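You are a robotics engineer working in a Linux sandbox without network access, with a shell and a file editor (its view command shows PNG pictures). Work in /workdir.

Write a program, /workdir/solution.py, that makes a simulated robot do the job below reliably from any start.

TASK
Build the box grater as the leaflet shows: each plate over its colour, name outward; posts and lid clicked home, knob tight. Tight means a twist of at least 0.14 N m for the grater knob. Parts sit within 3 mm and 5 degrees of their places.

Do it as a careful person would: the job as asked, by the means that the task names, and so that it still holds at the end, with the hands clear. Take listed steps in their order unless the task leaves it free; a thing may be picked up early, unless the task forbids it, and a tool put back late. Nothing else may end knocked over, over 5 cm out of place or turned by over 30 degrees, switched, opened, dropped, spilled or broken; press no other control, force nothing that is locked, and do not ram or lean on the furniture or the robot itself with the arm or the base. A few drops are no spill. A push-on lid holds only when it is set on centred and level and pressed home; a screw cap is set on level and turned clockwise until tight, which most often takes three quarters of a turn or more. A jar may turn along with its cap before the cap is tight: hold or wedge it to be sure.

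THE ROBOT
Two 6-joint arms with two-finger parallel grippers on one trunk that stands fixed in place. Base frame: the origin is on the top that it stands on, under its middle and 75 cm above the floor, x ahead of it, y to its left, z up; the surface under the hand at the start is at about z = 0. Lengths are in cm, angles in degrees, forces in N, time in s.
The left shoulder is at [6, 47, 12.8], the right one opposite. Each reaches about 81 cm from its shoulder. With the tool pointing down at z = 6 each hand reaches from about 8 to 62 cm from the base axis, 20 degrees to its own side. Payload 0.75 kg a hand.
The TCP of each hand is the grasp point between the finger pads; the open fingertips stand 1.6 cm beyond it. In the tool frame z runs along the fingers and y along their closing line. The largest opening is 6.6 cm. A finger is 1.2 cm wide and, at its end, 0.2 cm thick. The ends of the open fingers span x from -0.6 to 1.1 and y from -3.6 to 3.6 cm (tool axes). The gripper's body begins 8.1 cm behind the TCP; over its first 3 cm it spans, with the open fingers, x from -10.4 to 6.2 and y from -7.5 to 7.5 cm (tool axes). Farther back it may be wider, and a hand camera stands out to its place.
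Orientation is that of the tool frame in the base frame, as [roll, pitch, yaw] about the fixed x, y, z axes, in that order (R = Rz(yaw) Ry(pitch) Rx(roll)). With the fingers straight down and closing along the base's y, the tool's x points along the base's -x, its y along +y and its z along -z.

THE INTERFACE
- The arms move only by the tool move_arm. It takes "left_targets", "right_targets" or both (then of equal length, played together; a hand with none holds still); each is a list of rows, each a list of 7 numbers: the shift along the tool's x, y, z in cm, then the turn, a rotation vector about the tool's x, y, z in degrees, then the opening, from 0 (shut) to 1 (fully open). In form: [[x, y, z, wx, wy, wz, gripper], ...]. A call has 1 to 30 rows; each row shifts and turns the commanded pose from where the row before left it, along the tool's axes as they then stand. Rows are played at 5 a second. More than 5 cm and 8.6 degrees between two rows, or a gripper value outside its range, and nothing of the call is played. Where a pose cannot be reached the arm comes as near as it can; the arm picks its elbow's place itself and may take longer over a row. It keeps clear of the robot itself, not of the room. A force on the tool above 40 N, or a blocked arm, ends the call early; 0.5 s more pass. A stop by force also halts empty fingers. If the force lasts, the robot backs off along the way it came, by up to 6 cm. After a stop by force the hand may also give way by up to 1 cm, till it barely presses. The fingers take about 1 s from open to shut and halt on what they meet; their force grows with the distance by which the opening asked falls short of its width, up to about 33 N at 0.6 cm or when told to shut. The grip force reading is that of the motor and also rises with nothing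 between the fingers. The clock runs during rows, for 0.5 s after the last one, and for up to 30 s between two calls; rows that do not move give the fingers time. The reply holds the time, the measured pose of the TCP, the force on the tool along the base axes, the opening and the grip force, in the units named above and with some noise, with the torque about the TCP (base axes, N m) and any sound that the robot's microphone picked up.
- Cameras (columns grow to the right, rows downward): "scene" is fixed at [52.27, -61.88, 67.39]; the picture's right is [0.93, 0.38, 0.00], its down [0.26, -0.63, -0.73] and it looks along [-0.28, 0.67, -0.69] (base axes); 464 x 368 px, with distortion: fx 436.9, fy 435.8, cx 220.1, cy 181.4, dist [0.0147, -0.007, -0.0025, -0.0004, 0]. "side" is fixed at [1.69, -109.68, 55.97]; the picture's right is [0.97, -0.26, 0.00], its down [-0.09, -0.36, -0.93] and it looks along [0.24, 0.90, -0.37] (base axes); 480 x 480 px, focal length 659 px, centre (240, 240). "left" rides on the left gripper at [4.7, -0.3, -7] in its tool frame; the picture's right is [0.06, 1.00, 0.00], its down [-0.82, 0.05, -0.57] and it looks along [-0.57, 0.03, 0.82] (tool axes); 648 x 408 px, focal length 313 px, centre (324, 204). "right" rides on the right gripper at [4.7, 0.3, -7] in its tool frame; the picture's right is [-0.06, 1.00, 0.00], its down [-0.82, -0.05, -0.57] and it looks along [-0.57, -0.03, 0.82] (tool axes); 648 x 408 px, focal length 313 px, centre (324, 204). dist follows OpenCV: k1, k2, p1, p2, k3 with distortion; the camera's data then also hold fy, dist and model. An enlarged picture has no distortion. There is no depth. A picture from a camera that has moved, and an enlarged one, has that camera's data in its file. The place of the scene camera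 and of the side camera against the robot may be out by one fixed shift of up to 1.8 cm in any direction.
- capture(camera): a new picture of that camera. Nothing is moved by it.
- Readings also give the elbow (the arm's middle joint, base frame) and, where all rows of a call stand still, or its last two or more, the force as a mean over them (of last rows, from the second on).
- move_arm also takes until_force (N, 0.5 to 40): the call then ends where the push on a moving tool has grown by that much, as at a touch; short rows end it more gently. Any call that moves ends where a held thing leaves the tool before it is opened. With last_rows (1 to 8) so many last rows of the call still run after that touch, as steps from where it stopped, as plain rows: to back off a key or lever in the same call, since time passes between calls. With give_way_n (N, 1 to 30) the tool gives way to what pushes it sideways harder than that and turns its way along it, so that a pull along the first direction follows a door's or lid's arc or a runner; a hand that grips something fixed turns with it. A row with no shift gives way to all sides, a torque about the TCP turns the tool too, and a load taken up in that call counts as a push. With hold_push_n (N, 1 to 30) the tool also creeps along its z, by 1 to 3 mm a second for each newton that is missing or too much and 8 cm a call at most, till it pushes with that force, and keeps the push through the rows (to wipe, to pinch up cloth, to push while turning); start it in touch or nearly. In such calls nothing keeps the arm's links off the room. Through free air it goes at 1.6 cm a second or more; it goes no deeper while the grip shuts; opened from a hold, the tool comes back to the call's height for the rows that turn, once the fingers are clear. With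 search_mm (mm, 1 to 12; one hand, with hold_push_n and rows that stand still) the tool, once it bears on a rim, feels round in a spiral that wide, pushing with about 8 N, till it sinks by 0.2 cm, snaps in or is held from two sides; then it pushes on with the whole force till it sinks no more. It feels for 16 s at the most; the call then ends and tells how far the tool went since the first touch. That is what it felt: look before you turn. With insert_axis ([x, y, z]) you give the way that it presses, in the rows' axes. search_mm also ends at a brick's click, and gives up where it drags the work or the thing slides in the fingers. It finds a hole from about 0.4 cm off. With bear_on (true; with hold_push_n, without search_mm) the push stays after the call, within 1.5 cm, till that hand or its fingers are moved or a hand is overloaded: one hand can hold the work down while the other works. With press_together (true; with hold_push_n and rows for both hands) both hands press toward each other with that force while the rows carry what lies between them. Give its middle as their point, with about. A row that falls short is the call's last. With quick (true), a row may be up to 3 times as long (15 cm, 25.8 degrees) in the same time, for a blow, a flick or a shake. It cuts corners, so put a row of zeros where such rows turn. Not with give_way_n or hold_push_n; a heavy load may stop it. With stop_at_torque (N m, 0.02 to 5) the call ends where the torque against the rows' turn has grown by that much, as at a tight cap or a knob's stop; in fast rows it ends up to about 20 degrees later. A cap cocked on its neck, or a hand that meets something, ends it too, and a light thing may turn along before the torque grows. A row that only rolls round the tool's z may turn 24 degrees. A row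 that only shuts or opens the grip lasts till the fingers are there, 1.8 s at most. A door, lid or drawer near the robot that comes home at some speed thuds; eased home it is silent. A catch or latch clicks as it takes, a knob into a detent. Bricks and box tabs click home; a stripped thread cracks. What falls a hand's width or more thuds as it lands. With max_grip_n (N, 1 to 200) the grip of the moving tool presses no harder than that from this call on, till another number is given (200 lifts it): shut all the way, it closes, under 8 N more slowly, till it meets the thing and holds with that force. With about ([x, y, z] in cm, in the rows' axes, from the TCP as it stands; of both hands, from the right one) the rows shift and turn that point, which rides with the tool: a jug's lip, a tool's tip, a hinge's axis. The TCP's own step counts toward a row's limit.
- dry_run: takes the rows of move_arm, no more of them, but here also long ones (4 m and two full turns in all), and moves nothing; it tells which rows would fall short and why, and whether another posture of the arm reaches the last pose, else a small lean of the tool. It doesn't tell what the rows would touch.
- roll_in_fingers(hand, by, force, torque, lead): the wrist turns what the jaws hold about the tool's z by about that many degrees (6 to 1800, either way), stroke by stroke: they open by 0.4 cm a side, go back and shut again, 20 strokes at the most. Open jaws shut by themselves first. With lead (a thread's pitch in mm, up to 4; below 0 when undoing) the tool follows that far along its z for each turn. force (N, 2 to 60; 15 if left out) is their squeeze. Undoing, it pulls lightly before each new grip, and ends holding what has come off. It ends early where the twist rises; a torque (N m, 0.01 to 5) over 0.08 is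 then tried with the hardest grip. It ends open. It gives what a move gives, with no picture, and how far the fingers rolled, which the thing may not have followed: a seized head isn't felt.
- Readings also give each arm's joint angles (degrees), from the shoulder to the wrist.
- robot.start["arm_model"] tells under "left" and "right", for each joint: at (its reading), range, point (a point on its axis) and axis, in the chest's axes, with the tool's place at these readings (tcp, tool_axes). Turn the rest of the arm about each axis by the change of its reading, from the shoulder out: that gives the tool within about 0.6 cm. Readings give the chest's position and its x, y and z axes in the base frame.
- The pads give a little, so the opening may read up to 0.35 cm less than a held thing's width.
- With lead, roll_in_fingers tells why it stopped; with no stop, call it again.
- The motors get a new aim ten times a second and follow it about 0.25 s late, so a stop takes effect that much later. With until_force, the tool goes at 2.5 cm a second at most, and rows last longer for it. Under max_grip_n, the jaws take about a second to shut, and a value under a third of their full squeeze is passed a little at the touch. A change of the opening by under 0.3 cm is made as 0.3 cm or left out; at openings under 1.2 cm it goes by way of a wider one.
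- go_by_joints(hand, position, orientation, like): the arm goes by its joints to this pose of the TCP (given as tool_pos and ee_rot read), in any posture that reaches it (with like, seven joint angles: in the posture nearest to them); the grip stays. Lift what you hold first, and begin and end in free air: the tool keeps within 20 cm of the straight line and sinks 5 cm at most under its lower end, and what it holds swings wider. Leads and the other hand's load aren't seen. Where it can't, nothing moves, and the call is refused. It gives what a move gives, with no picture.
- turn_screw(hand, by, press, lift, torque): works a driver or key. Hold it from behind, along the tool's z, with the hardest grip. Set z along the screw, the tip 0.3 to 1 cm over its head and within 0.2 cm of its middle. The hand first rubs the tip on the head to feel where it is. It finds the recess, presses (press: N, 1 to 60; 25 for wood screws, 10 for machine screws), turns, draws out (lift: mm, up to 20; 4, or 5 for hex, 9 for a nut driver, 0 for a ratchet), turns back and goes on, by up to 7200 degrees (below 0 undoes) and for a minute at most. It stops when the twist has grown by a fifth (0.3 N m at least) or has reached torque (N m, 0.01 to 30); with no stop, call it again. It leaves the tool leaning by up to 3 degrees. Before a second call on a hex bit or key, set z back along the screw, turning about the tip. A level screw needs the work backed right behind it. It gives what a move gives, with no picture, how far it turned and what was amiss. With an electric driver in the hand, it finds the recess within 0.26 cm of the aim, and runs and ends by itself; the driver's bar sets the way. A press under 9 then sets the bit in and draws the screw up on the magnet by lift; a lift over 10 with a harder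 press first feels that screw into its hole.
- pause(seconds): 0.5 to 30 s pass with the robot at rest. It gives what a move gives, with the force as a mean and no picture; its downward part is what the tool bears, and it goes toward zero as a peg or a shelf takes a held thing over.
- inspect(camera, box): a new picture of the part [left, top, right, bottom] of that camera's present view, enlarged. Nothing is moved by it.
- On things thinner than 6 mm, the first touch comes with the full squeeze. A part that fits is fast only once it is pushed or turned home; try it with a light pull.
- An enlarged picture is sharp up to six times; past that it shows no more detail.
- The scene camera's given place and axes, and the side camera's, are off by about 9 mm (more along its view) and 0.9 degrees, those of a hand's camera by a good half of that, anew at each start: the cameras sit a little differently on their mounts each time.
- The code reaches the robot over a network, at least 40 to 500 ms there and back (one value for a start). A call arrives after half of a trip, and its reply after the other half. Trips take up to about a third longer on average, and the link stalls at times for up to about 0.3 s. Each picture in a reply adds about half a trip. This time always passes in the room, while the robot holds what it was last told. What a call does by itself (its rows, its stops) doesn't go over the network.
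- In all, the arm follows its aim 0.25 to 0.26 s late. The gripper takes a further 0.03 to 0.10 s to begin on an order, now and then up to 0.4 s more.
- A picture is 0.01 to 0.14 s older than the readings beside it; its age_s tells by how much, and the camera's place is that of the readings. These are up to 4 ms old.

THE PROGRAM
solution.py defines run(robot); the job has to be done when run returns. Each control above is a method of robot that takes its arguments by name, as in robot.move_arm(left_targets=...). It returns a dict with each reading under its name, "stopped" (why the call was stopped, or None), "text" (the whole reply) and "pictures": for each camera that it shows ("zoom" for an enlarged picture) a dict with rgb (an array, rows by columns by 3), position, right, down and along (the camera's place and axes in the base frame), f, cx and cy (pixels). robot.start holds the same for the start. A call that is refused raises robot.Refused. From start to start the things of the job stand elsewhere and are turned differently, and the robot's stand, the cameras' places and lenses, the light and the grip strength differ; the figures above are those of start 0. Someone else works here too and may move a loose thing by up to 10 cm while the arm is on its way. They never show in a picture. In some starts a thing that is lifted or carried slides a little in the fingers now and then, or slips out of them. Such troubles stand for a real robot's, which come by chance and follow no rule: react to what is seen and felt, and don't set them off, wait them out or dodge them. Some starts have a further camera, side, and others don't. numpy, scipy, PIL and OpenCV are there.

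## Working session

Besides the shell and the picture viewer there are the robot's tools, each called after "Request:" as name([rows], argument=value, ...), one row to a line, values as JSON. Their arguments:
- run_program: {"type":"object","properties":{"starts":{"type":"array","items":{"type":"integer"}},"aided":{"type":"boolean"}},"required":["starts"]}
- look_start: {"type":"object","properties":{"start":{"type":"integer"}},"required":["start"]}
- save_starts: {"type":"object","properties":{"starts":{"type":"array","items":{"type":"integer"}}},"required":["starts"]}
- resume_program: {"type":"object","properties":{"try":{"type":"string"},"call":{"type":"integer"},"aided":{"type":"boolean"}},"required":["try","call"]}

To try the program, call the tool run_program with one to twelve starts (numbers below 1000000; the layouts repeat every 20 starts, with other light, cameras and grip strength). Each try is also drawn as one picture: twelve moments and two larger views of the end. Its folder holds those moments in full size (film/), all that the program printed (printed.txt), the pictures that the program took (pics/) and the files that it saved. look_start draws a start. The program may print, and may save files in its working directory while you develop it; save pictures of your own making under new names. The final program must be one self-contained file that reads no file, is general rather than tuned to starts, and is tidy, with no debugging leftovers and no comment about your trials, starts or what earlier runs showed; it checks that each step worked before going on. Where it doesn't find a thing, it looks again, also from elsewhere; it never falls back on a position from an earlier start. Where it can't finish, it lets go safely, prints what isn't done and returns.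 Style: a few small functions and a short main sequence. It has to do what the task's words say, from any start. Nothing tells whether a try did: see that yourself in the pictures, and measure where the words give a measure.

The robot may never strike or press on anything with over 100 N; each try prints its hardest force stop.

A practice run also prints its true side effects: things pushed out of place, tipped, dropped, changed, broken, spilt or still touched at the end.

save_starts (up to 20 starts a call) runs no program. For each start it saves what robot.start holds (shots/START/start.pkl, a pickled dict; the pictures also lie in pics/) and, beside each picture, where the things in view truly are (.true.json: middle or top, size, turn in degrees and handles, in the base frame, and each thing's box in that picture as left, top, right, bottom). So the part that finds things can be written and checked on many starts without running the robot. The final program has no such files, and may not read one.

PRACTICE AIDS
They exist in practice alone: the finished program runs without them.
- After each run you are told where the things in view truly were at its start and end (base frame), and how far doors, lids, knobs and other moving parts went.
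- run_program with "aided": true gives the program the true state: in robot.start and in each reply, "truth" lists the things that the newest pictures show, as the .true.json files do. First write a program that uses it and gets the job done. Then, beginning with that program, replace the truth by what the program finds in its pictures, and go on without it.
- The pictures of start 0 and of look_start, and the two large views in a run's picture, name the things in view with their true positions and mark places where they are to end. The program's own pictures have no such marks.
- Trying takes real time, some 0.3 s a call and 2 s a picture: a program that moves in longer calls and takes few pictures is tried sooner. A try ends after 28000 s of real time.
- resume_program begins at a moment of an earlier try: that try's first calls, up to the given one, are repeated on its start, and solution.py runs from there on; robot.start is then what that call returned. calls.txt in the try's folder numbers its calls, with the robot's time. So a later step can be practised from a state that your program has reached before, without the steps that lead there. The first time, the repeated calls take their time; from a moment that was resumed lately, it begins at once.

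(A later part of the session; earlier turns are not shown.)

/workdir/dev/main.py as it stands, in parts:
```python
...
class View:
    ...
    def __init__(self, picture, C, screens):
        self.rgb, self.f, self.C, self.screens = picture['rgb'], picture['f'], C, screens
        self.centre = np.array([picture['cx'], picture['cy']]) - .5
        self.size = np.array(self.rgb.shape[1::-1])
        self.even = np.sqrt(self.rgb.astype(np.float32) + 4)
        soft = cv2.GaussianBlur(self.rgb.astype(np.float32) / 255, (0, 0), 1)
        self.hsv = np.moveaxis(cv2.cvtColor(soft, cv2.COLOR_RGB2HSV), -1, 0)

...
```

Request:
run_program(starts=[34,31,45,47,50,52,55,56,58,59,61,63])

```text
start 34: the program ran to its end; ended at 875 s after 411 calls; force stops 0; side effects: none; picture: runs/055_start34/film.png
truly, at the start (base frame, cm): grater base middle [26.7, -11.5, 1.5], turned -86.0 degrees; coarse grating plate middle [33.5, -30.9, 7.3], turned -90.0 degrees; medium grating plate middle [21.5, -30.9, 7.3], turned -90.0 degrees; fine grating plate middle [39.5, -31.0, 7.3], turned -90.0 degrees; zest grating plate middle [27.5, -30.9, 7.3], turned -90.0 degrees; grooved post middle [39.0, 17.6, 8.8], turned -87.0 degrees; grooved post middle [39.2, 12.6, 8.8], turned -87.0 degrees; grooved post middle [39.5, 7.6, 8.8], turned -87.0 degrees; grooved post middle [39.7, 2.6, 8.8], turned -87.0 degrees; grater lid middle [21.4, 6.7, 3.0], turned -170.0 degrees; grater knob middle [30.1, 29.7, 1.9], turned -163.0 degrees; grater plate board middle [30.8, -34.9, 1.4], turned -90.0 degrees; grater frame board middle [30.8, 9.6, 1.4], turned -87.0 degrees; grater leaflet middle [57.0, -11.6, 13.3], turned -91.0 degrees; checked towel middle [59.1,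 35.4, 1.9], its own corners [[55.2, 45.6, 0.1], [49.9, 36.1, 0.1], [66.9, 30.1, 1.0], [67.2, 33.5, 0.1]], 22% lying open
truly, at the end (base frame, cm): grater base middle [26.6, -11.9, 1.5], turned -90.0 degrees; coarse grating plate middle [22.1, -11.9, 9.5], turned -90.0 degrees; medium grating plate middle [26.6, -16.4, 9.5], turned 1.0 degrees; fine grating plate middle [31.2, -11.8, 9.5], turned 91.0 degrees; zest grating plate middle [26.5, -7.5, 9.5], turned -179.0 degrees; grooved post middle [22.1, -16.4, 9.4], turned -90.0 degrees; grooved post middle [31.1, -16.4, 9.4], turned -90.0 degrees; grooved post middle [22.1, -7.4, 9.4], turned -89.0 degrees; grooved post middle [31.1, -7.4, 9.4], turned -89.0 degrees; grater lid middle [26.6, -11.9, 18.8], turned -90.0 degrees; grater knob middle [26.6, -11.9, 21.7], turned 170.0 degrees; grater plate board middle [30.8, -34.9, 1.4], turned -90.0 degrees; grater frame board middle [30.8, 9.6, 1.4], turned -87.0 degrees; grater leaflet middle [57.0, -11.6, 13.3], turned -91.0 degrees; checked towel middle [59.1, 35.4, 1.9], its own corners [[55.2, 45.6, 0.1], [49.9, 36.1, 0.1], [66.9, 30.1, 1.0], [67.2, 33.5, 0.1]], 22% lying open
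[319 684s] TROUBLE install knob Trouble('the knob does not go in')
The grater is built.
[411 875s] END real 1395 cpu 61

start 31: the program ran to its end; ended at 1036 s after 431 calls; force stops 0; side effects: none; picture: runs/055_start31/film.png
truly, at the start (base frame, cm): grater base middle [31.0, -12.0, 1.5], turned -90.0 degrees; coarse grating plate middle [38.7, -30.4, 7.3], turned -93.0 degrees; medium grating plate middle [26.7, -29.8, 7.3], turned -93.0 degrees; fine grating plate middle [44.7, -30.7, 7.3], turned -93.0 degrees; zest grating plate middle [32.7, -30.1, 7.3], turned -93.0 degrees; grooved post middle [44.5, 16.5, 8.8], turned -89.0 degrees; grooved post middle [44.6, 11.5, 8.8], turned -89.0 degrees; grooved post middle [44.7, 6.5, 8.8], turned -89.0 degrees; grooved post middle [44.8, 1.5, 8.8], turned -89.0 degrees; grater lid middle [23.8, 12.8, 3.0], turned 66.0 degrees; grater knob middle [37.5, 15.7, 2.7], turned 137.0 degrees; grater frame board middle [36.2, 8.8, 1.4], turned -89.0 degrees; grater plate board middle [35.7, -34.3, 1.4], turned -93.0 degrees; grater leaflet middle [61.8, -14.2, 13.3], turned -93.0 degrees
truly, at the end (base frame, cm): grater base middle [30.8, -11.6, 1.5], turned -92.0 degrees; coarse grating plate middle [26.3, -11.6, 9.5], turned -92.0 degrees; medium grating plate middle [30.6, -16.2, 9.5], turned -2.0 degrees; fine grating plate middle [35.2, -11.8, 9.5], turned 88.0 degrees; zest grating plate middle [31.0, -7.1, 9.5], turned 179.0 degrees; grooved post middle [26.1, -16.0, 9.4], turned -92.0 degrees; grooved post middle [35.1, -16.3, 9.4], turned -92.0 degrees; grooved post middle [26.4, -7.0, 9.4], turned 88.0 degrees; grooved post middle [35.4, -7.3, 9.4], turned -93.0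 degrees; grater lid middle [30.8, -11.6, 18.8], turned 88.0 degrees; grater knob middle [30.8, -11.6, 21.7], turned -163.0 degrees; grater plate board middle [35.7, -34.3, 1.4], turned -93.0 degrees; grater frame board middle [36.2, 9.0, 1.4], turned -89.0 degrees; grater leaflet middle [61.8, -14.2, 13.3], turned -93.0 degrees; checked towel middle [64.1, 35.4, 1.9], its own corners [[60.2, 45.6, 0.1], [54.9, 36.1, 0.1], [71.9, 30.1, 1.0], [72.2, 33.5, 0.1]], 22% lying open
[109 266s] TROUBLE install post Trouble('stopped in row 6 (left hand): the held thing left the tool; the commanded pose is now the measured one')
[123 310s] TROUBLE install post Trouble('the post has been pushed into the open')
[133 339s] TROUBLE install post Trouble('stopped in row 10 (left hand): the held thing left the tool; the commanded pose is now the measured one')
[289 712s] TROUBLE install red plate Trouble('the plate sticks')
The grater is built.
[431 1036s] END real 1633 cpu 84

start 45: the program ran to its end; ended at 834 s after 399 calls; force stops 0; side effects: none; picture: runs/055_start45/film.png
truly, at the start (base frame, cm): grater base middle [31.0, -7.0, 1.5], turned -90.0 degrees; coarse grating plate middle [37.2, -24.6, 7.3], turned -90.0 degrees; medium grating plate middle [25.2, -24.6, 7.3], turned -90.0 degrees; fine grating plate middle [43.2, -24.6, 7.3], turned -90.0 degrees; zest grating plate middle [31.2, -24.6, 7.3], turned -90.0 degrees; grooved post middle [41.8, 21.6, 8.8], turned -88.0 degrees; grooved post middle [42.0, 16.6, 8.8], turned -88.0 degrees; grooved post middle [42.1, 11.6, 8.8], turned -88.0 degrees; grooved post middle [42.2, 6.6, 8.8], turned -88.0 degrees; grater lid middle [28.3, 19.4, 3.0], turned 126.0 degrees; grater knob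 middle [43.6, 34.0, 1.9], turned 34.0 degrees; grater frame board middle [33.5, 13.8, 1.4], turned -88.0 degrees; grater plate board middle [34.5, -28.6, 1.4], turned -90.0 degrees; grater leaflet middle [61.5, -1.4, 13.3], turned -90.0 degrees
truly, at the end (base frame, cm): grater base middle [30.8, -6.7, 1.5], turned -96.0 degrees; coarse grating plate middle [26.4, -6.3, 9.5], turned -96.0 degrees; medium grating plate middle [30.4, -11.2, 9.5], turned -6.0 degrees; fine grating plate middle [35.3, -7.2, 9.5], turned 84.0 degrees; zest grating plate middle [31.3, -2.1, 9.5], turned 174.0 degrees; grooved post middle [25.9, -10.7, 9.4], turned -96.0 degrees; grooved post middle [34.9, -11.6, 9.4], turned -96.0 degrees; grooved post middle [26.8, -1.7, 9.4], turned -95.0 degrees; grooved post middle [35.8, -2.7, 9.4], turned -96.0 degrees; grater lid middle [30.8, -6.7, 18.8], turned 174.0 degrees; grater knob middle [30.8, -6.7, 21.7], turned 27.0 degrees; grater plate board middle [34.5, -28.6, 1.4], turned -90.0 degrees; grater frame board middle [33.5, 13.9, 1.4], turned -88.0 degrees; checked towel middle [64.1, 40.4, 1.9], its own corners [[60.2, 50.6, 0.1], [54.9, 41.1, 0.1], [71.9, 35.1, 1.0], [72.2, 38.5, 0.1]], 22% lying open
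[268 561s] TROUBLE install lid Trouble('the lid is not where it was')
The grater is built.
[399 834s] END real 1437 cpu 65

start 47: the program ran to its end; ended at 836 s after 391 calls; force stops 0; side effects: none; picture: runs/055_start47/film.png
truly, at the start (base frame, cm): grater base middle [31.0, -7.0, 1.5], turned -90.0 degrees; coarse grating plate middle [37.3, -25.6, 7.3], turned -89.0 degrees; medium grating plate middle [25.3, -25.8, 7.3], turned -89.0 degrees; fine grating plate middle [43.3, -25.4, 7.3], turned -89.0 degrees; zest grating plate middle [31.3, -25.7, 7.3], turned -89.0 degrees; grooved post middle [43.0, 22.1, 8.8], turned -90.0 degrees; grooved post middle [43.0, 17.1, 8.8], turned -90.0 degrees; grooved post middle [43.0, 12.1, 8.8], turned -90.0 degrees; grooved post middle [43.0, 7.1, 8.8], turned -90.0 degrees; grater lid middle [29.5, 10.6, 3.0], turned -90.0 degrees; grater knob middle [26.5, 30.7, 1.9], turned -87.0 degrees; grater frame board middle [34.5, 14.6, 1.4], turned -90.0 degrees; grater plate board middle [34.7, -29.6, 1.4], turned -89.0 degrees; grater leaflet middle [62.2, -16.9, 13.3], turned -87.0 degrees
truly, at the end (base frame, cm): grater base middle [31.0, -7.2, 1.5], turned -94.0 degrees; coarse grating plate middle [26.5, -6.8, 9.5], turned -94.0 degrees; medium grating plate middle [30.7, -11.7, 9.5], turned -4.0 degrees; fine grating plate middle [35.5, -7.4, 9.5], turned 86.0 degrees; zest grating plate middle [31.3, -2.7, 9.5], turned 176.0 degrees; grooved post middle [26.2, -11.3, 9.4], turned -94.0 degrees; grooved post middle [35.2, -12.0, 9.4], turned -94.0 degrees; grooved post middle [26.9, -2.3, 9.4], turned -94.0 degrees; grooved post middle [35.8, -3.0, 9.4], turned -94.0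 degrees; grater lid middle [31.0, -7.2, 18.8], turned -4.0 degrees; grater knob middle [31.0, -7.2, 21.7], turned -32.0 degrees; grater plate board middle [34.7, -29.6, 1.4], turned -89.0 degrees; grater frame board middle [34.5, 14.6, 1.4], turned -90.0 degrees; grater leaflet middle [62.2, -16.9, 13.3], turned -87.0 degrees; checked towel middle [64.1, 40.4, 1.9], its own corners [[60.2, 50.6, 0.1], [54.9, 41.1, 0.1], [71.9, 35.1, 1.0], [72.2, 38.5, 0.1]], 22% lying open
The grater is built.
[391 836s] END real 1355 cpu 59

start 50: the program ran to its end; ended at 942 s after 384 calls; force stops 0; side effects: none; picture: runs/055_start50/film.png
truly, at the start (base frame, cm): grater base middle [26.0, -12.0, 1.5], turned -90.0 degrees; coarse grating plate middle [32.5, -30.5, 7.3], turned -87.0 degrees; medium grating plate middle [20.5, -31.1, 7.3], turned -87.0 degrees; fine grating plate middle [38.5, -30.2, 7.3], turned -87.0 degrees; zest grating plate middle [26.5, -30.8, 7.3], turned -87.0 degrees; grooved post middle [36.6, 17.5, 8.8], turned -86.0 degrees; grooved post middle [36.9, 12.5, 8.8], turned -86.0 degrees; grooved post middle [37.2, 7.5, 8.8], turned -86.0 degrees; grooved post middle [37.5, 2.5, 8.8], turned -86.0 degrees; grater lid middle [16.8, 21.2, 2.7], turned -33.0 degrees; grater knob middle [28.6, 16.9, 2.7], turned 44.0 degrees; grater frame board middle [28.6, 9.5, 1.4], turned -86.0 degrees; grater plate board middle [30.0, -34.6, 1.4], turned -87.0 degrees; grater leaflet middle [56.2, -10.6, 13.3], turned -92.0 degrees
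truly, at the end (base frame, cm): grater base middle [25.8, -11.8, 1.5], turned -96.0 degrees; coarse grating plate middle [21.3, -11.3, 9.5], turned -96.0 degrees; medium grating plate middle [25.3, -16.3, 9.5], turned -6.0 degrees; fine grating plate middle [30.3, -12.3, 9.5], turned 84.0 degrees; zest grating plate middle [26.3, -7.3, 9.5], turned 174.0 degrees; grooved post middle [20.9, -15.8, 9.4], turned -96.0 degrees; grooved post middle [29.8, -16.7, 9.4], turned -96.0 degrees; grooved post middle [21.8, -6.8, 9.4], turned -96.0 degrees; grooved post middle [30.8, -7.8, 9.4], turned -96.0 degrees; grater lid middle [25.8, -11.8, 18.8], turned 84.0 degrees; grater knob middle [25.8, -11.8, 21.7], turned 97.0 degrees; grater plate board middle [30.0, -34.6, 1.4], turned -87.0 degrees; grater leaflet middle [56.2, -10.6, 13.3], turned -92.0 degrees; grater frame board middle [28.6, 9.5, 1.4], turned -86.0 degrees; checked towel middle [59.1, 35.4, 1.9], its own corners [[55.2, 45.6, 0.1], [49.8, 36.1, 0.1], [66.9, 30.1, 1.0], [67.2, 33.5, 0.1]], 22% lying open
The grater is built.
[384 942s] END real 1453 cpu 61

start 52: the program ran to its end; ended at 944 s after 444 calls; force stops 0; side effects: none; picture: runs/055_start52/film.png
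truly, at the start (base frame, cm): grater base middle [33.3, -6.3, 1.5], turned -89.0 degrees; coarse grating plate middle [37.6, -25.6, 7.3], turned -89.0 degrees; medium grating plate middle [25.6, -25.8, 7.3], turned -89.0 degrees; fine grating plate middle [43.6, -25.5, 7.3], turned -89.0 degrees; zest grating plate middle [31.6, -25.7, 7.3], turned -89.0 degrees; grooved post middle [43.0, 22.1, 8.8], turned -90.0 degrees; grooved post middle [43.0, 17.1, 8.8], turned -90.0 degrees; grooved post middle [43.0, 12.1, 8.8], turned -90.0 degrees; grooved post middle [43.0, 7.1, 8.8], turned -90.0 degrees; grater lid middle [32.6, 11.7, 3.0], turned 170.0 degrees; grater knob middle [31.1, 25.8, 2.7], turned -151.0 degrees; grater frame board middle [34.5, 14.6, 1.4], turned -90.0 degrees; grater plate board middle [35.0, -29.6, 1.4], turned -89.0 degrees; grater leaflet middle [60.3, -1.5, 13.3], turned -92.0 degrees
truly, at the end (base frame, cm): grater base middle [33.3, -6.7, 1.5], turned -89.0 degrees; coarse grating plate middle [28.7, -6.8, 9.5], turned -89.0 degrees; medium grating plate middle [33.5, -11.2, 9.5], turned 2.0 degrees; fine grating plate middle [37.8, -6.6, 9.5], turned 91.0 degrees; zest grating plate middle [33.2, -2.2, 9.5], turned -178.0 degrees; grooved post middle [28.9, -11.3, 9.4], turned -88.0 degrees; grooved post middle [37.9, -11.1, 9.4], turned -89.0 degrees; grooved post middle [28.7, -2.3, 9.4], turned -89.0 degrees; grooved post middle [37.7, -2.1, 9.4], turned -88.0 degrees; grater lid middle [33.3, -6.7, 18.8], turned -179.0 degrees; grater knob middle [33.3, -6.7, 21.7], turned -91.0 degrees; grater plate board middle [35.0, -29.6, 1.4], turned -89.0 degrees; grater frame board middle [34.5, 14.6, 1.4], turned -90.0 degrees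; checked towel middle [64.1, 40.4, 1.9], its own corners [[60.2, 50.6, 0.1], [54.8, 41.1, 0.1], [71.9, 35.1, 1.0], [72.2, 38.5, 0.1]], 22% lying open
[135 310s] TROUBLE install post Trouble('the post is not over its place')
[145 335s] TROUBLE install post Trouble('the post does not go in')
The grater is built.
[444 944s] END real 1525 cpu 74

start 55: the program ran to its end; ended at 836 s after 397 calls; force stops 0; side effects: none; picture: runs/055_start55/film.png
truly, at the start (base frame, cm): grater base middle [31.0, -7.0, 1.5], turned -90.0 degrees; coarse grating plate middle [38.3, -26.5, 7.3], turned -88.0 degrees; medium grating plate middle [26.3, -26.9, 7.3], turned -88.0 degrees; fine grating plate middle [44.3, -26.2, 7.3], turned -88.0 degrees; zest grating plate middle [32.3, -26.7, 7.3], turned -88.0 degrees; grooved post middle [43.0, 22.1, 8.8], turned -90.0 degrees; grooved post middle [43.0, 17.1, 8.8], turned -90.0 degrees; grooved post middle [43.0, 12.1, 8.8], turned -90.0 degrees; grooved post middle [43.0, 7.1, 8.8], turned -90.0 degrees; grater lid middle [29.5, 10.6, 3.0], turned -90.0 degrees; grater knob middle [28.1, 33.3, 1.9], turned 111.0 degrees; grater frame board middle [34.5, 14.6, 1.4], turned -90.0 degrees; grater plate board middle [35.7, -30.6, 1.4], turned -88.0 degrees; grater leaflet middle [62.0, -4.6, 13.3], turned -87.0 degrees
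truly, at the end (base frame, cm): grater base middle [30.9, -6.9, 1.5], turned -92.0 degrees; coarse grating plate middle [26.4, -6.7, 9.5], turned -92.0 degrees; medium grating plate middle [30.7, -11.5, 9.5], turned -2.0 degrees; fine grating plate middle [35.4, -7.1, 9.5], turned 88.0 degrees; zest grating plate middle [31.1, -2.5, 9.5], turned 178.0 degrees; grooved post middle [26.2, -11.2, 9.4], turned -93.0 degrees; grooved post middle [35.2, -11.6, 9.4], turned -92.0 degrees; grooved post middle [26.6, -2.2, 9.4], turned -92.0 degrees; grooved post middle [35.6, -2.6, 9.4], turned -92.0 degrees; grater lid middle [30.9, -6.9, 18.8], turned -2.0 degrees; grater knob middle [30.9, -6.9, 21.7], turned 168.0 degrees; grater plate board middle [35.7, -30.6, 1.4], turned -88.0 degrees; grater frame board middle [34.5, 14.6, 1.4], turned -90.0 degrees; checked towel middle [64.1, 40.4, 1.9], its own corners [[60.2, 50.6, 0.1], [54.9, 41.1, 0.1], [71.9, 35.1, 1.0], [72.2, 38.5, 0.1]], 22% lying open; grater leaflet middle [62.0, -4.6, 13.3], turned -87.0 degrees
The grater is built.
[397 836s] END real 1352 cpu 61

start 56: the program ran to its end; ended at 805 s after 379 calls; force stops 0; side effects: none; picture: runs/055_start56/film.png
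truly, at the start (base frame, cm): grater base middle [26.0, -12.0, 1.5], turned -90.0 degrees; coarse grating plate middle [33.0, -31.2, 7.3], turned -88.0 degrees; medium grating plate middle [21.1, -31.7, 7.3], turned -88.0 degrees; fine grating plate middle [39.0, -30.9, 7.3], turned -88.0 degrees; zest grating plate middle [27.1, -31.4, 7.3], turned -88.0 degrees; grooved post middle [37.3, 16.3, 8.8], turned -92.0 degrees; grooved post middle [37.2, 11.3, 8.8], turned -92.0 degrees; grooved post middle [37.0, 6.3, 8.8], turned -92.0 degrees; grooved post middle [36.8, 1.3, 8.8], turned -92.0 degrees; grater lid middle [23.4, 5.3, 3.0], turned -92.0 degrees; grater knob middle [18.9, 27.5, 1.9], turned -25.0 degrees; grater frame board middle [28.6, 9.1, 1.4], turned -92.0 degrees; grater plate board middle [30.5, -35.3, 1.4], turned -88.0 degrees; grater leaflet middle [55.1, -18.1, 13.3], turned -90.0 degrees; checked towel middle [59.1, 35.4, 1.9], its own corners [[55.2, 45.6, 0.1], [49.9, 36.1, 0.1], [66.9, 30.1, 1.0], [67.2, 33.5, 0.1]], 22% lying open
truly, at the end (base frame, cm): grater base middle [26.0, -12.1, 1.5], turned -93.0 degrees; coarse grating plate middle [21.4, -11.9, 9.5], turned -93.0 degrees; medium grating plate middle [25.8, -16.7, 9.5], turned -3.0 degrees; fine grating plate middle [30.5, -12.4, 9.5], turned 87.0 degrees; zest grating plate middle [26.3, -7.6, 9.5], turned 177.0 degrees; grooved post middle [21.3, -16.4, 9.4], turned -93.0 degrees; grooved post middle [30.3, -16.8, 9.4], turned -93.0 degrees; grooved post middle [21.8, -7.4, 9.4], turned -93.0 degrees; grooved post middle [30.7, -7.9, 9.4], turned -93.0 degrees; grater lid middle [26.0, -12.1, 18.8], turned -93.0 degrees; grater knob middle [26.0, -12.1, 21.7], turned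 51.0 degrees; grater plate board middle [30.5, -35.3, 1.4], turned -88.0 degrees; grater leaflet middle [55.1, -18.1, 13.3], turned -90.0 degrees; grater frame board middle [28.6, 9.1, 1.4], turned -92.0 degrees; checked towel middle [59.1, 35.4, 1.9], its own corners [[55.2, 45.6, 0.1], [49.9, 36.1, 0.1], [66.9, 30.1, 1.0], [67.2, 33.5, 0.1]], 22% lying open
The grater is built.
[379 804s] END real 1378 cpu 56

start 58: the program ran to its end; ended at 796 s after 376 calls; force stops 0; side effects: none; picture: runs/055_start58/film.png
truly, at the start (base frame, cm): grater base middle [31.0, -12.0, 1.5], turned -90.0 degrees; coarse grating plate middle [37.5, -30.1, 7.3], turned -88.0 degrees; medium grating plate middle [25.5, -30.6, 7.3], turned -88.0 degrees; fine grating plate middle [43.5, -29.9, 7.3], turned -88.0 degrees; zest grating plate middle [31.5, -30.3, 7.3], turned -88.0 degrees; grooved post middle [43.0, 17.1, 8.8], turned -90.0 degrees; grooved post middle [43.0, 12.1, 8.8], turned -90.0 degrees; grooved post middle [43.0, 7.1, 8.8], turned -90.0 degrees; grooved post middle [43.0, 2.1, 8.8], turned -90.0 degrees; grater lid middle [20.3, 7.1, 2.8], turned -80.0 degrees; grater knob middle [39.8, 24.7, 1.9], turned 96.0 degrees; grater plate board middle [34.9, -34.2, 1.4], turned -88.0 degrees; grater leaflet middle [61.5, -20.5, 13.3], turned -91.0 degrees; grater frame board middle [34.5, 9.6, 1.4], turned -90.0 degrees; salt mill middle [69.0, -65.0, 9.0], turned -90.0 degrees
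truly, at the end (base frame, cm): grater base middle [30.9, -11.8, 1.5], turned -91.0 degrees; coarse grating plate middle [26.4, -11.7, 9.5], turned -91.0 degrees; medium grating plate middle [30.9, -16.3, 9.5], turned -1.0 degrees; fine grating plate middle [35.4, -11.9, 9.5], turned 90.0 degrees; zest grating plate middle [31.0, -7.3, 9.5], turned 179.0 degrees; grooved post middle [26.3, -16.3, 9.4], turned -91.0 degrees; grooved post middle [35.3, -16.4, 9.4], turned -91.0 degrees; grooved post middle [26.5, -7.3, 9.4], turned -91.0 degrees; grooved post middle [35.5, -7.4, 9.4], turned -91.0 degrees; grater lid middle [30.9, -11.8, 18.8], turned -1.0 degrees; grater knob middle [30.9, -11.8, 21.7], turned 81.0 degrees; grater plate board middle [34.9, -34.2, 1.4], turned -88.0 degrees; grater leaflet middle [61.5, -20.5, 13.3], turned -91.0 degrees; grater frame board middle [34.5, 9.6, 1.4], turned -90.0 degrees; checked towel middle [64.1, 35.4, 1.9], its own corners [[60.2, 45.6, 0.1], [54.9, 36.1, 0.1], [71.9, 30.1, 1.0], [72.2, 33.5, 0.1]], 22% lying open
The grater is built.
[376 796s] END real 1354 cpu 60

start 59: the program ran to its end; ended at 995 s after 432 calls; force stops 0; side effects: none; picture: runs/055_start59/film.png
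truly, at the start (base frame, cm): grater base middle [31.0, -2.0, 1.5], turned -90.0 degrees; coarse grating plate middle [38.7, -20.4, 7.3], turned -92.0 degrees; medium grating plate middle [26.7, -19.9, 7.3], turned -92.0 degrees; fine grating plate middle [44.7, -20.7, 7.3], turned -92.0 degrees; zest grating plate middle [32.7, -20.1, 7.3], turned -92.0 degrees; grooved post middle [43.0, 27.1, 8.8], turned -90.0 degrees; grooved post middle [43.0, 22.1, 8.8], turned -90.0 degrees; grooved post middle [43.0, 17.1, 8.8], turned -90.0 degrees; grooved post middle [43.0, 12.1, 8.8], turned -90.0 degrees; grater lid middle [29.6, 20.7, 3.0], turned 113.0 degrees; grater knob middle [41.9, 39.2, 1.9], turned 23.0 degrees; grater frame board middle [34.5, 19.6, 1.4], turned -90.0 degrees; grater plate board middle [35.8, -24.3, 1.4], turned -92.0 degrees; grater leaflet middle [61.7, 5.0, 13.3], turned -92.0 degrees; checked towel middle [64.1, 45.4, 1.9], its own corners [[60.2, 55.6, 0.1], [54.9, 46.1, 0.1], [71.9, 40.1, 1.0], [72.2, 43.5, 0.1]], 22% lying open
truly, at the end (base frame, cm): grater base middle [27.8, -5.3, 1.5], turned -89.0 degrees; coarse grating plate middle [23.2, -5.4, 9.5], turned -89.0 degrees; medium grating plate middle [27.9, -9.8, 9.5], turned 1.0 degrees; fine grating plate middle [32.2, -5.3, 9.5], turned 91.0 degrees; zest grating plate middle [27.7, -0.7, 9.5], turned -179.0 degrees; grooved post middle [23.3, -9.8, 9.4], turned -89.0 degrees; grooved post middle [32.3, -9.7, 9.4], turned -89.0 degrees; grooved post middle [23.2, -0.8, 9.4], turned -89.0 degrees; grooved post middle [32.2, -0.7, 9.4], turned -89.0 degrees; grater lid middle [27.8, -5.3, 18.8], turned -179.0 degrees; grater knob middle [27.8, -5.3, 21.7], turned -171.0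 degrees; grater plate board middle [35.8, -24.8, 1.4], turned -91.0 degrees; grater frame board middle [34.5, 19.6, 1.4], turned -90.0 degrees
The grater is built.
[432 995s] END real 1502 cpu 63

start 61: the program ran to its end; ended at 933 s after 408 calls; force stops 0; side effects: none; picture: runs/055_start61/film.png
truly, at the start (base frame, cm): grater base middle [31.0, -12.0, 1.5], turned -90.0 degrees; coarse grating plate middle [38.5, -30.5, 7.3], turned -92.0 degrees; medium grating plate middle [26.5, -30.0, 7.3], turned -92.0 degrees; fine grating plate middle [44.5, -30.7, 7.3], turned -92.0 degrees; zest grating plate middle [32.5, -30.2, 7.3], turned -92.0 degrees; grooved post middle [43.0, 17.1, 8.8], turned -90.0 degrees; grooved post middle [43.0, 12.1, 8.8], turned -90.0 degrees; grooved post middle [43.0, 7.1, 8.8], turned -90.0 degrees; grooved post middle [43.0, 2.1, 8.8], turned -90.0 degrees; grater lid middle [31.3, 15.0, 3.0], turned -171.0 degrees; grater knob middle [43.7, 29.5, 1.9], turned -2.0 degrees; grater frame board middle [34.5, 9.6, 1.4], turned -90.0 degrees; grater plate board middle [35.6, -34.4, 1.4], turned -92.0 degrees; grater leaflet middle [61.6, -14.1, 13.3], turned -89.0 degrees
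truly, at the end (base frame, cm): grater base middle [30.9, -11.8, 1.5], turned -91.0 degrees; coarse grating plate middle [26.4, -11.6, 9.5], turned -91.0 degrees; medium grating plate middle [30.9, -16.2, 9.5], turned -1.0 degrees; fine grating plate middle [35.4, -11.8, 9.5], turned 89.0 degrees; zest grating plate middle [30.9, -7.3, 9.5], turned 179.0 degrees; grooved post middle [26.3, -16.2, 9.4], turned -91.0 degrees; grooved post middle [35.3, -16.3, 9.4], turned -91.0 degrees; grooved post middle [26.5, -7.2, 9.4], turned -92.0 degrees; grooved post middle [35.5, -7.3, 9.4], turned -91.0 degrees; grater lid middle [30.9, -11.8, 18.8], turned -91.0 degrees; grater knob middle [30.9, -11.8, 21.7], turned -3.0 degrees; grater plate board middle [35.6, -34.4, 1.4], turned -92.0 degrees; grater frame board middle [34.5, 9.6, 1.4], turned -90.0 degrees; grater leaflet middle [61.6, -14.1, 13.3], turned -89.0 degrees; checked towel middle [64.1, 35.4, 1.9], its own corners [[60.2, 45.6, 0.1], [54.8, 36.1, 0.1], [71.9, 30.1, 1.0], [72.2, 33.5, 0.1]], 22% lying open
[207 485s] TROUBLE install orange plate Trouble('the plate sticks')
The grater is built.
[408 933s] END real 1436 cpu 64

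start 63: the program ran to its end; ended at 915 s after 383 calls; force stops 0; side effects: none; picture: runs/055_start63/film.png
truly, at the start (base frame, cm): grater base middle [31.0, -7.0, 1.5], turned -90.0 degrees; coarse grating plate middle [39.7, -25.8, 7.3], turned -90.0 degrees; medium grating plate middle [27.7, -25.8, 7.3], turned -90.0 degrees; fine grating plate middle [45.7, -25.8, 7.3], turned -90.0 degrees; zest grating plate middle [33.7, -25.8, 7.3], turned -90.0 degrees; grooved post middle [43.0, 22.1, 8.8], turned -90.0 degrees; grooved post middle [43.0, 17.1, 8.8], turned -90.0 degrees; grooved post middle [43.0, 12.1, 8.8], turned -90.0 degrees; grooved post middle [43.0, 7.1, 8.8], turned -90.0 degrees; grater lid middle [29.5, 10.6, 3.0], turned -90.0 degrees; grater knob middle [42.9, 33.5, 1.9], turned 43.0 degrees; grater frame board middle [34.5, 14.6, 1.4], turned -90.0 degrees; grater plate board middle [36.9, -29.8, 1.4], turned -90.0 degrees; grater leaflet middle [61.6, -9.2, 13.3], turned -89.0 degrees
truly, at the end (base frame, cm): grater base middle [31.0, -7.0, 1.5], turned -93.0 degrees; coarse grating plate middle [26.5, -6.8, 9.5], turned 87.0 degrees; medium grating plate middle [30.8, -11.5, 9.5], turned -3.0 degrees; fine grating plate middle [35.4, -7.2, 9.5], turned 87.0 degrees; zest grating plate middle [31.2, -2.6, 9.5], turned 177.0 degrees; grooved post middle [26.2, -11.2, 9.4], turned -93.0 degrees; grooved post middle [35.2, -11.8, 9.4], turned -93.0 degrees; grooved post middle [26.7, -2.3, 9.4], turned -93.0 degrees; grooved post middle [35.7, -2.8, 9.4], turned -93.0 degrees; grater lid middle [31.0, -7.0, 18.8], turned -3.0 degrees; grater knob middle [31.0, -7.0, 21.7], turned 39.0 degrees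; grater plate board middle [36.9, -29.8, 1.4], turned -90.0 degrees; grater frame board middle [34.5, 14.6, 1.4], turned -90.0 degrees; grater leaflet middle [61.6, -9.2, 13.3], turned -89.0 degrees; checked towel middle [64.1, 40.4, 1.9], its own corners [[60.2, 50.6, 0.1], [54.8, 41.1, 0.1], [71.9, 35.1, 1.0], [72.2, 38.5, 0.1]], 22% lying open
The grater is built.
[383 915s] END real 1418 cpu 63
```

```bash
cd /workdir; grep -n "red plate\|name" runs/055_start63/log.txt | sed 's/  */ /g; s/np.float32//g' | cut -c1-150; grep -h "  name" runs/05[05]_*/log.txt | sed 's/.*\[np.float32(\(.*\)), np.float32(\(.*\))\]/\1 \2/' | awk '{printf "%.2f\n", $1/$2}' | sort -n | uniq -c | tr '\n' ' ' | sed 's/  */ /g'
```

```text
65:[45 116s] name 1.0 [(0.13), (0.68)]
70:[47 122s] name 1.0 [(0.22), (0.86)]
72:[47 122s] find red plate 19 [ 33.07 -24.95 0. ] [ 41.49 -25.43 0.5 10.71 1.67 -178.53] 1.0
74:[49 127s] find red plate 22 [ 40.71 -25.56 6.94] [ 41.3 -24.65 1.11 2.73 -1. -174.35] 0.7
75:[49 127s] name 1.0 [(0.72), (0.71)]
80:[51 132s] name 1.0 [(0.27), (0.83)]
356:[232 559s] STEP 11 install red plate
357:[232 559s] take red plate right z [ 0.05 -0.18 -0.98] x [-0.09 0.98 -0.19]
 1 0.09 1 0.11 3 0.17 1 0.18 3 0.19 3 0.20 2 0.21 3 0.22 3 0.23 1 0.24 5 0.26 2 0.27 3 0.28 3 0.29 2 0.30 3 0.31 2 0.32 4 0.33 9 0.34 2 0.35 2 0.36 3 0.37 2 0.38 3 0.39 4 0.40 2 0.41 1 0.42 1 0.43 3 0.44 3 0.45 3 0.46 1 0.47 2 0.49 1 0.51 1 1.01 
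```

```bash
cd /workdir; python3 dev/off.py 2 055_start63:22r 22 21r 19r; dev/lg 055_start63 232 238 130
```

```text
[232 559s] fit confirm plate [58] [ 0.04 -0.06 0.4 -0.42 0.07 0.03] 1.0 13 at [31.25 -2.48 3.37]
[232 559s] STEP 11 install red plate
[232 559s] take red plate right z [ 0.05 -0.18 -0.98] x [-0.09 0.98 -0.19]
[233 564s] ! ['head pan, tilt: [-0.5, 52.6]']
[234 564s] fit confirm plate [59] [-1.16 -0.2 -0.53 -0.56 -1.16 -7.87] 0.78 36 at [ 40.18 -24.97 0.58]
[235 567s] ! ['head pan, tilt: [-0.5, 52.6]']
[236 569s] ! ['head pan, tilt: [-0.5, 52.6]']
[237 570s] ! ['head pan, tilt: [-0.5, 52.6]']
[237 570s] gap 0.95 grip 25.8
[238 573s] ! ['head pan, tilt: [-0.5, 52.6]']
```

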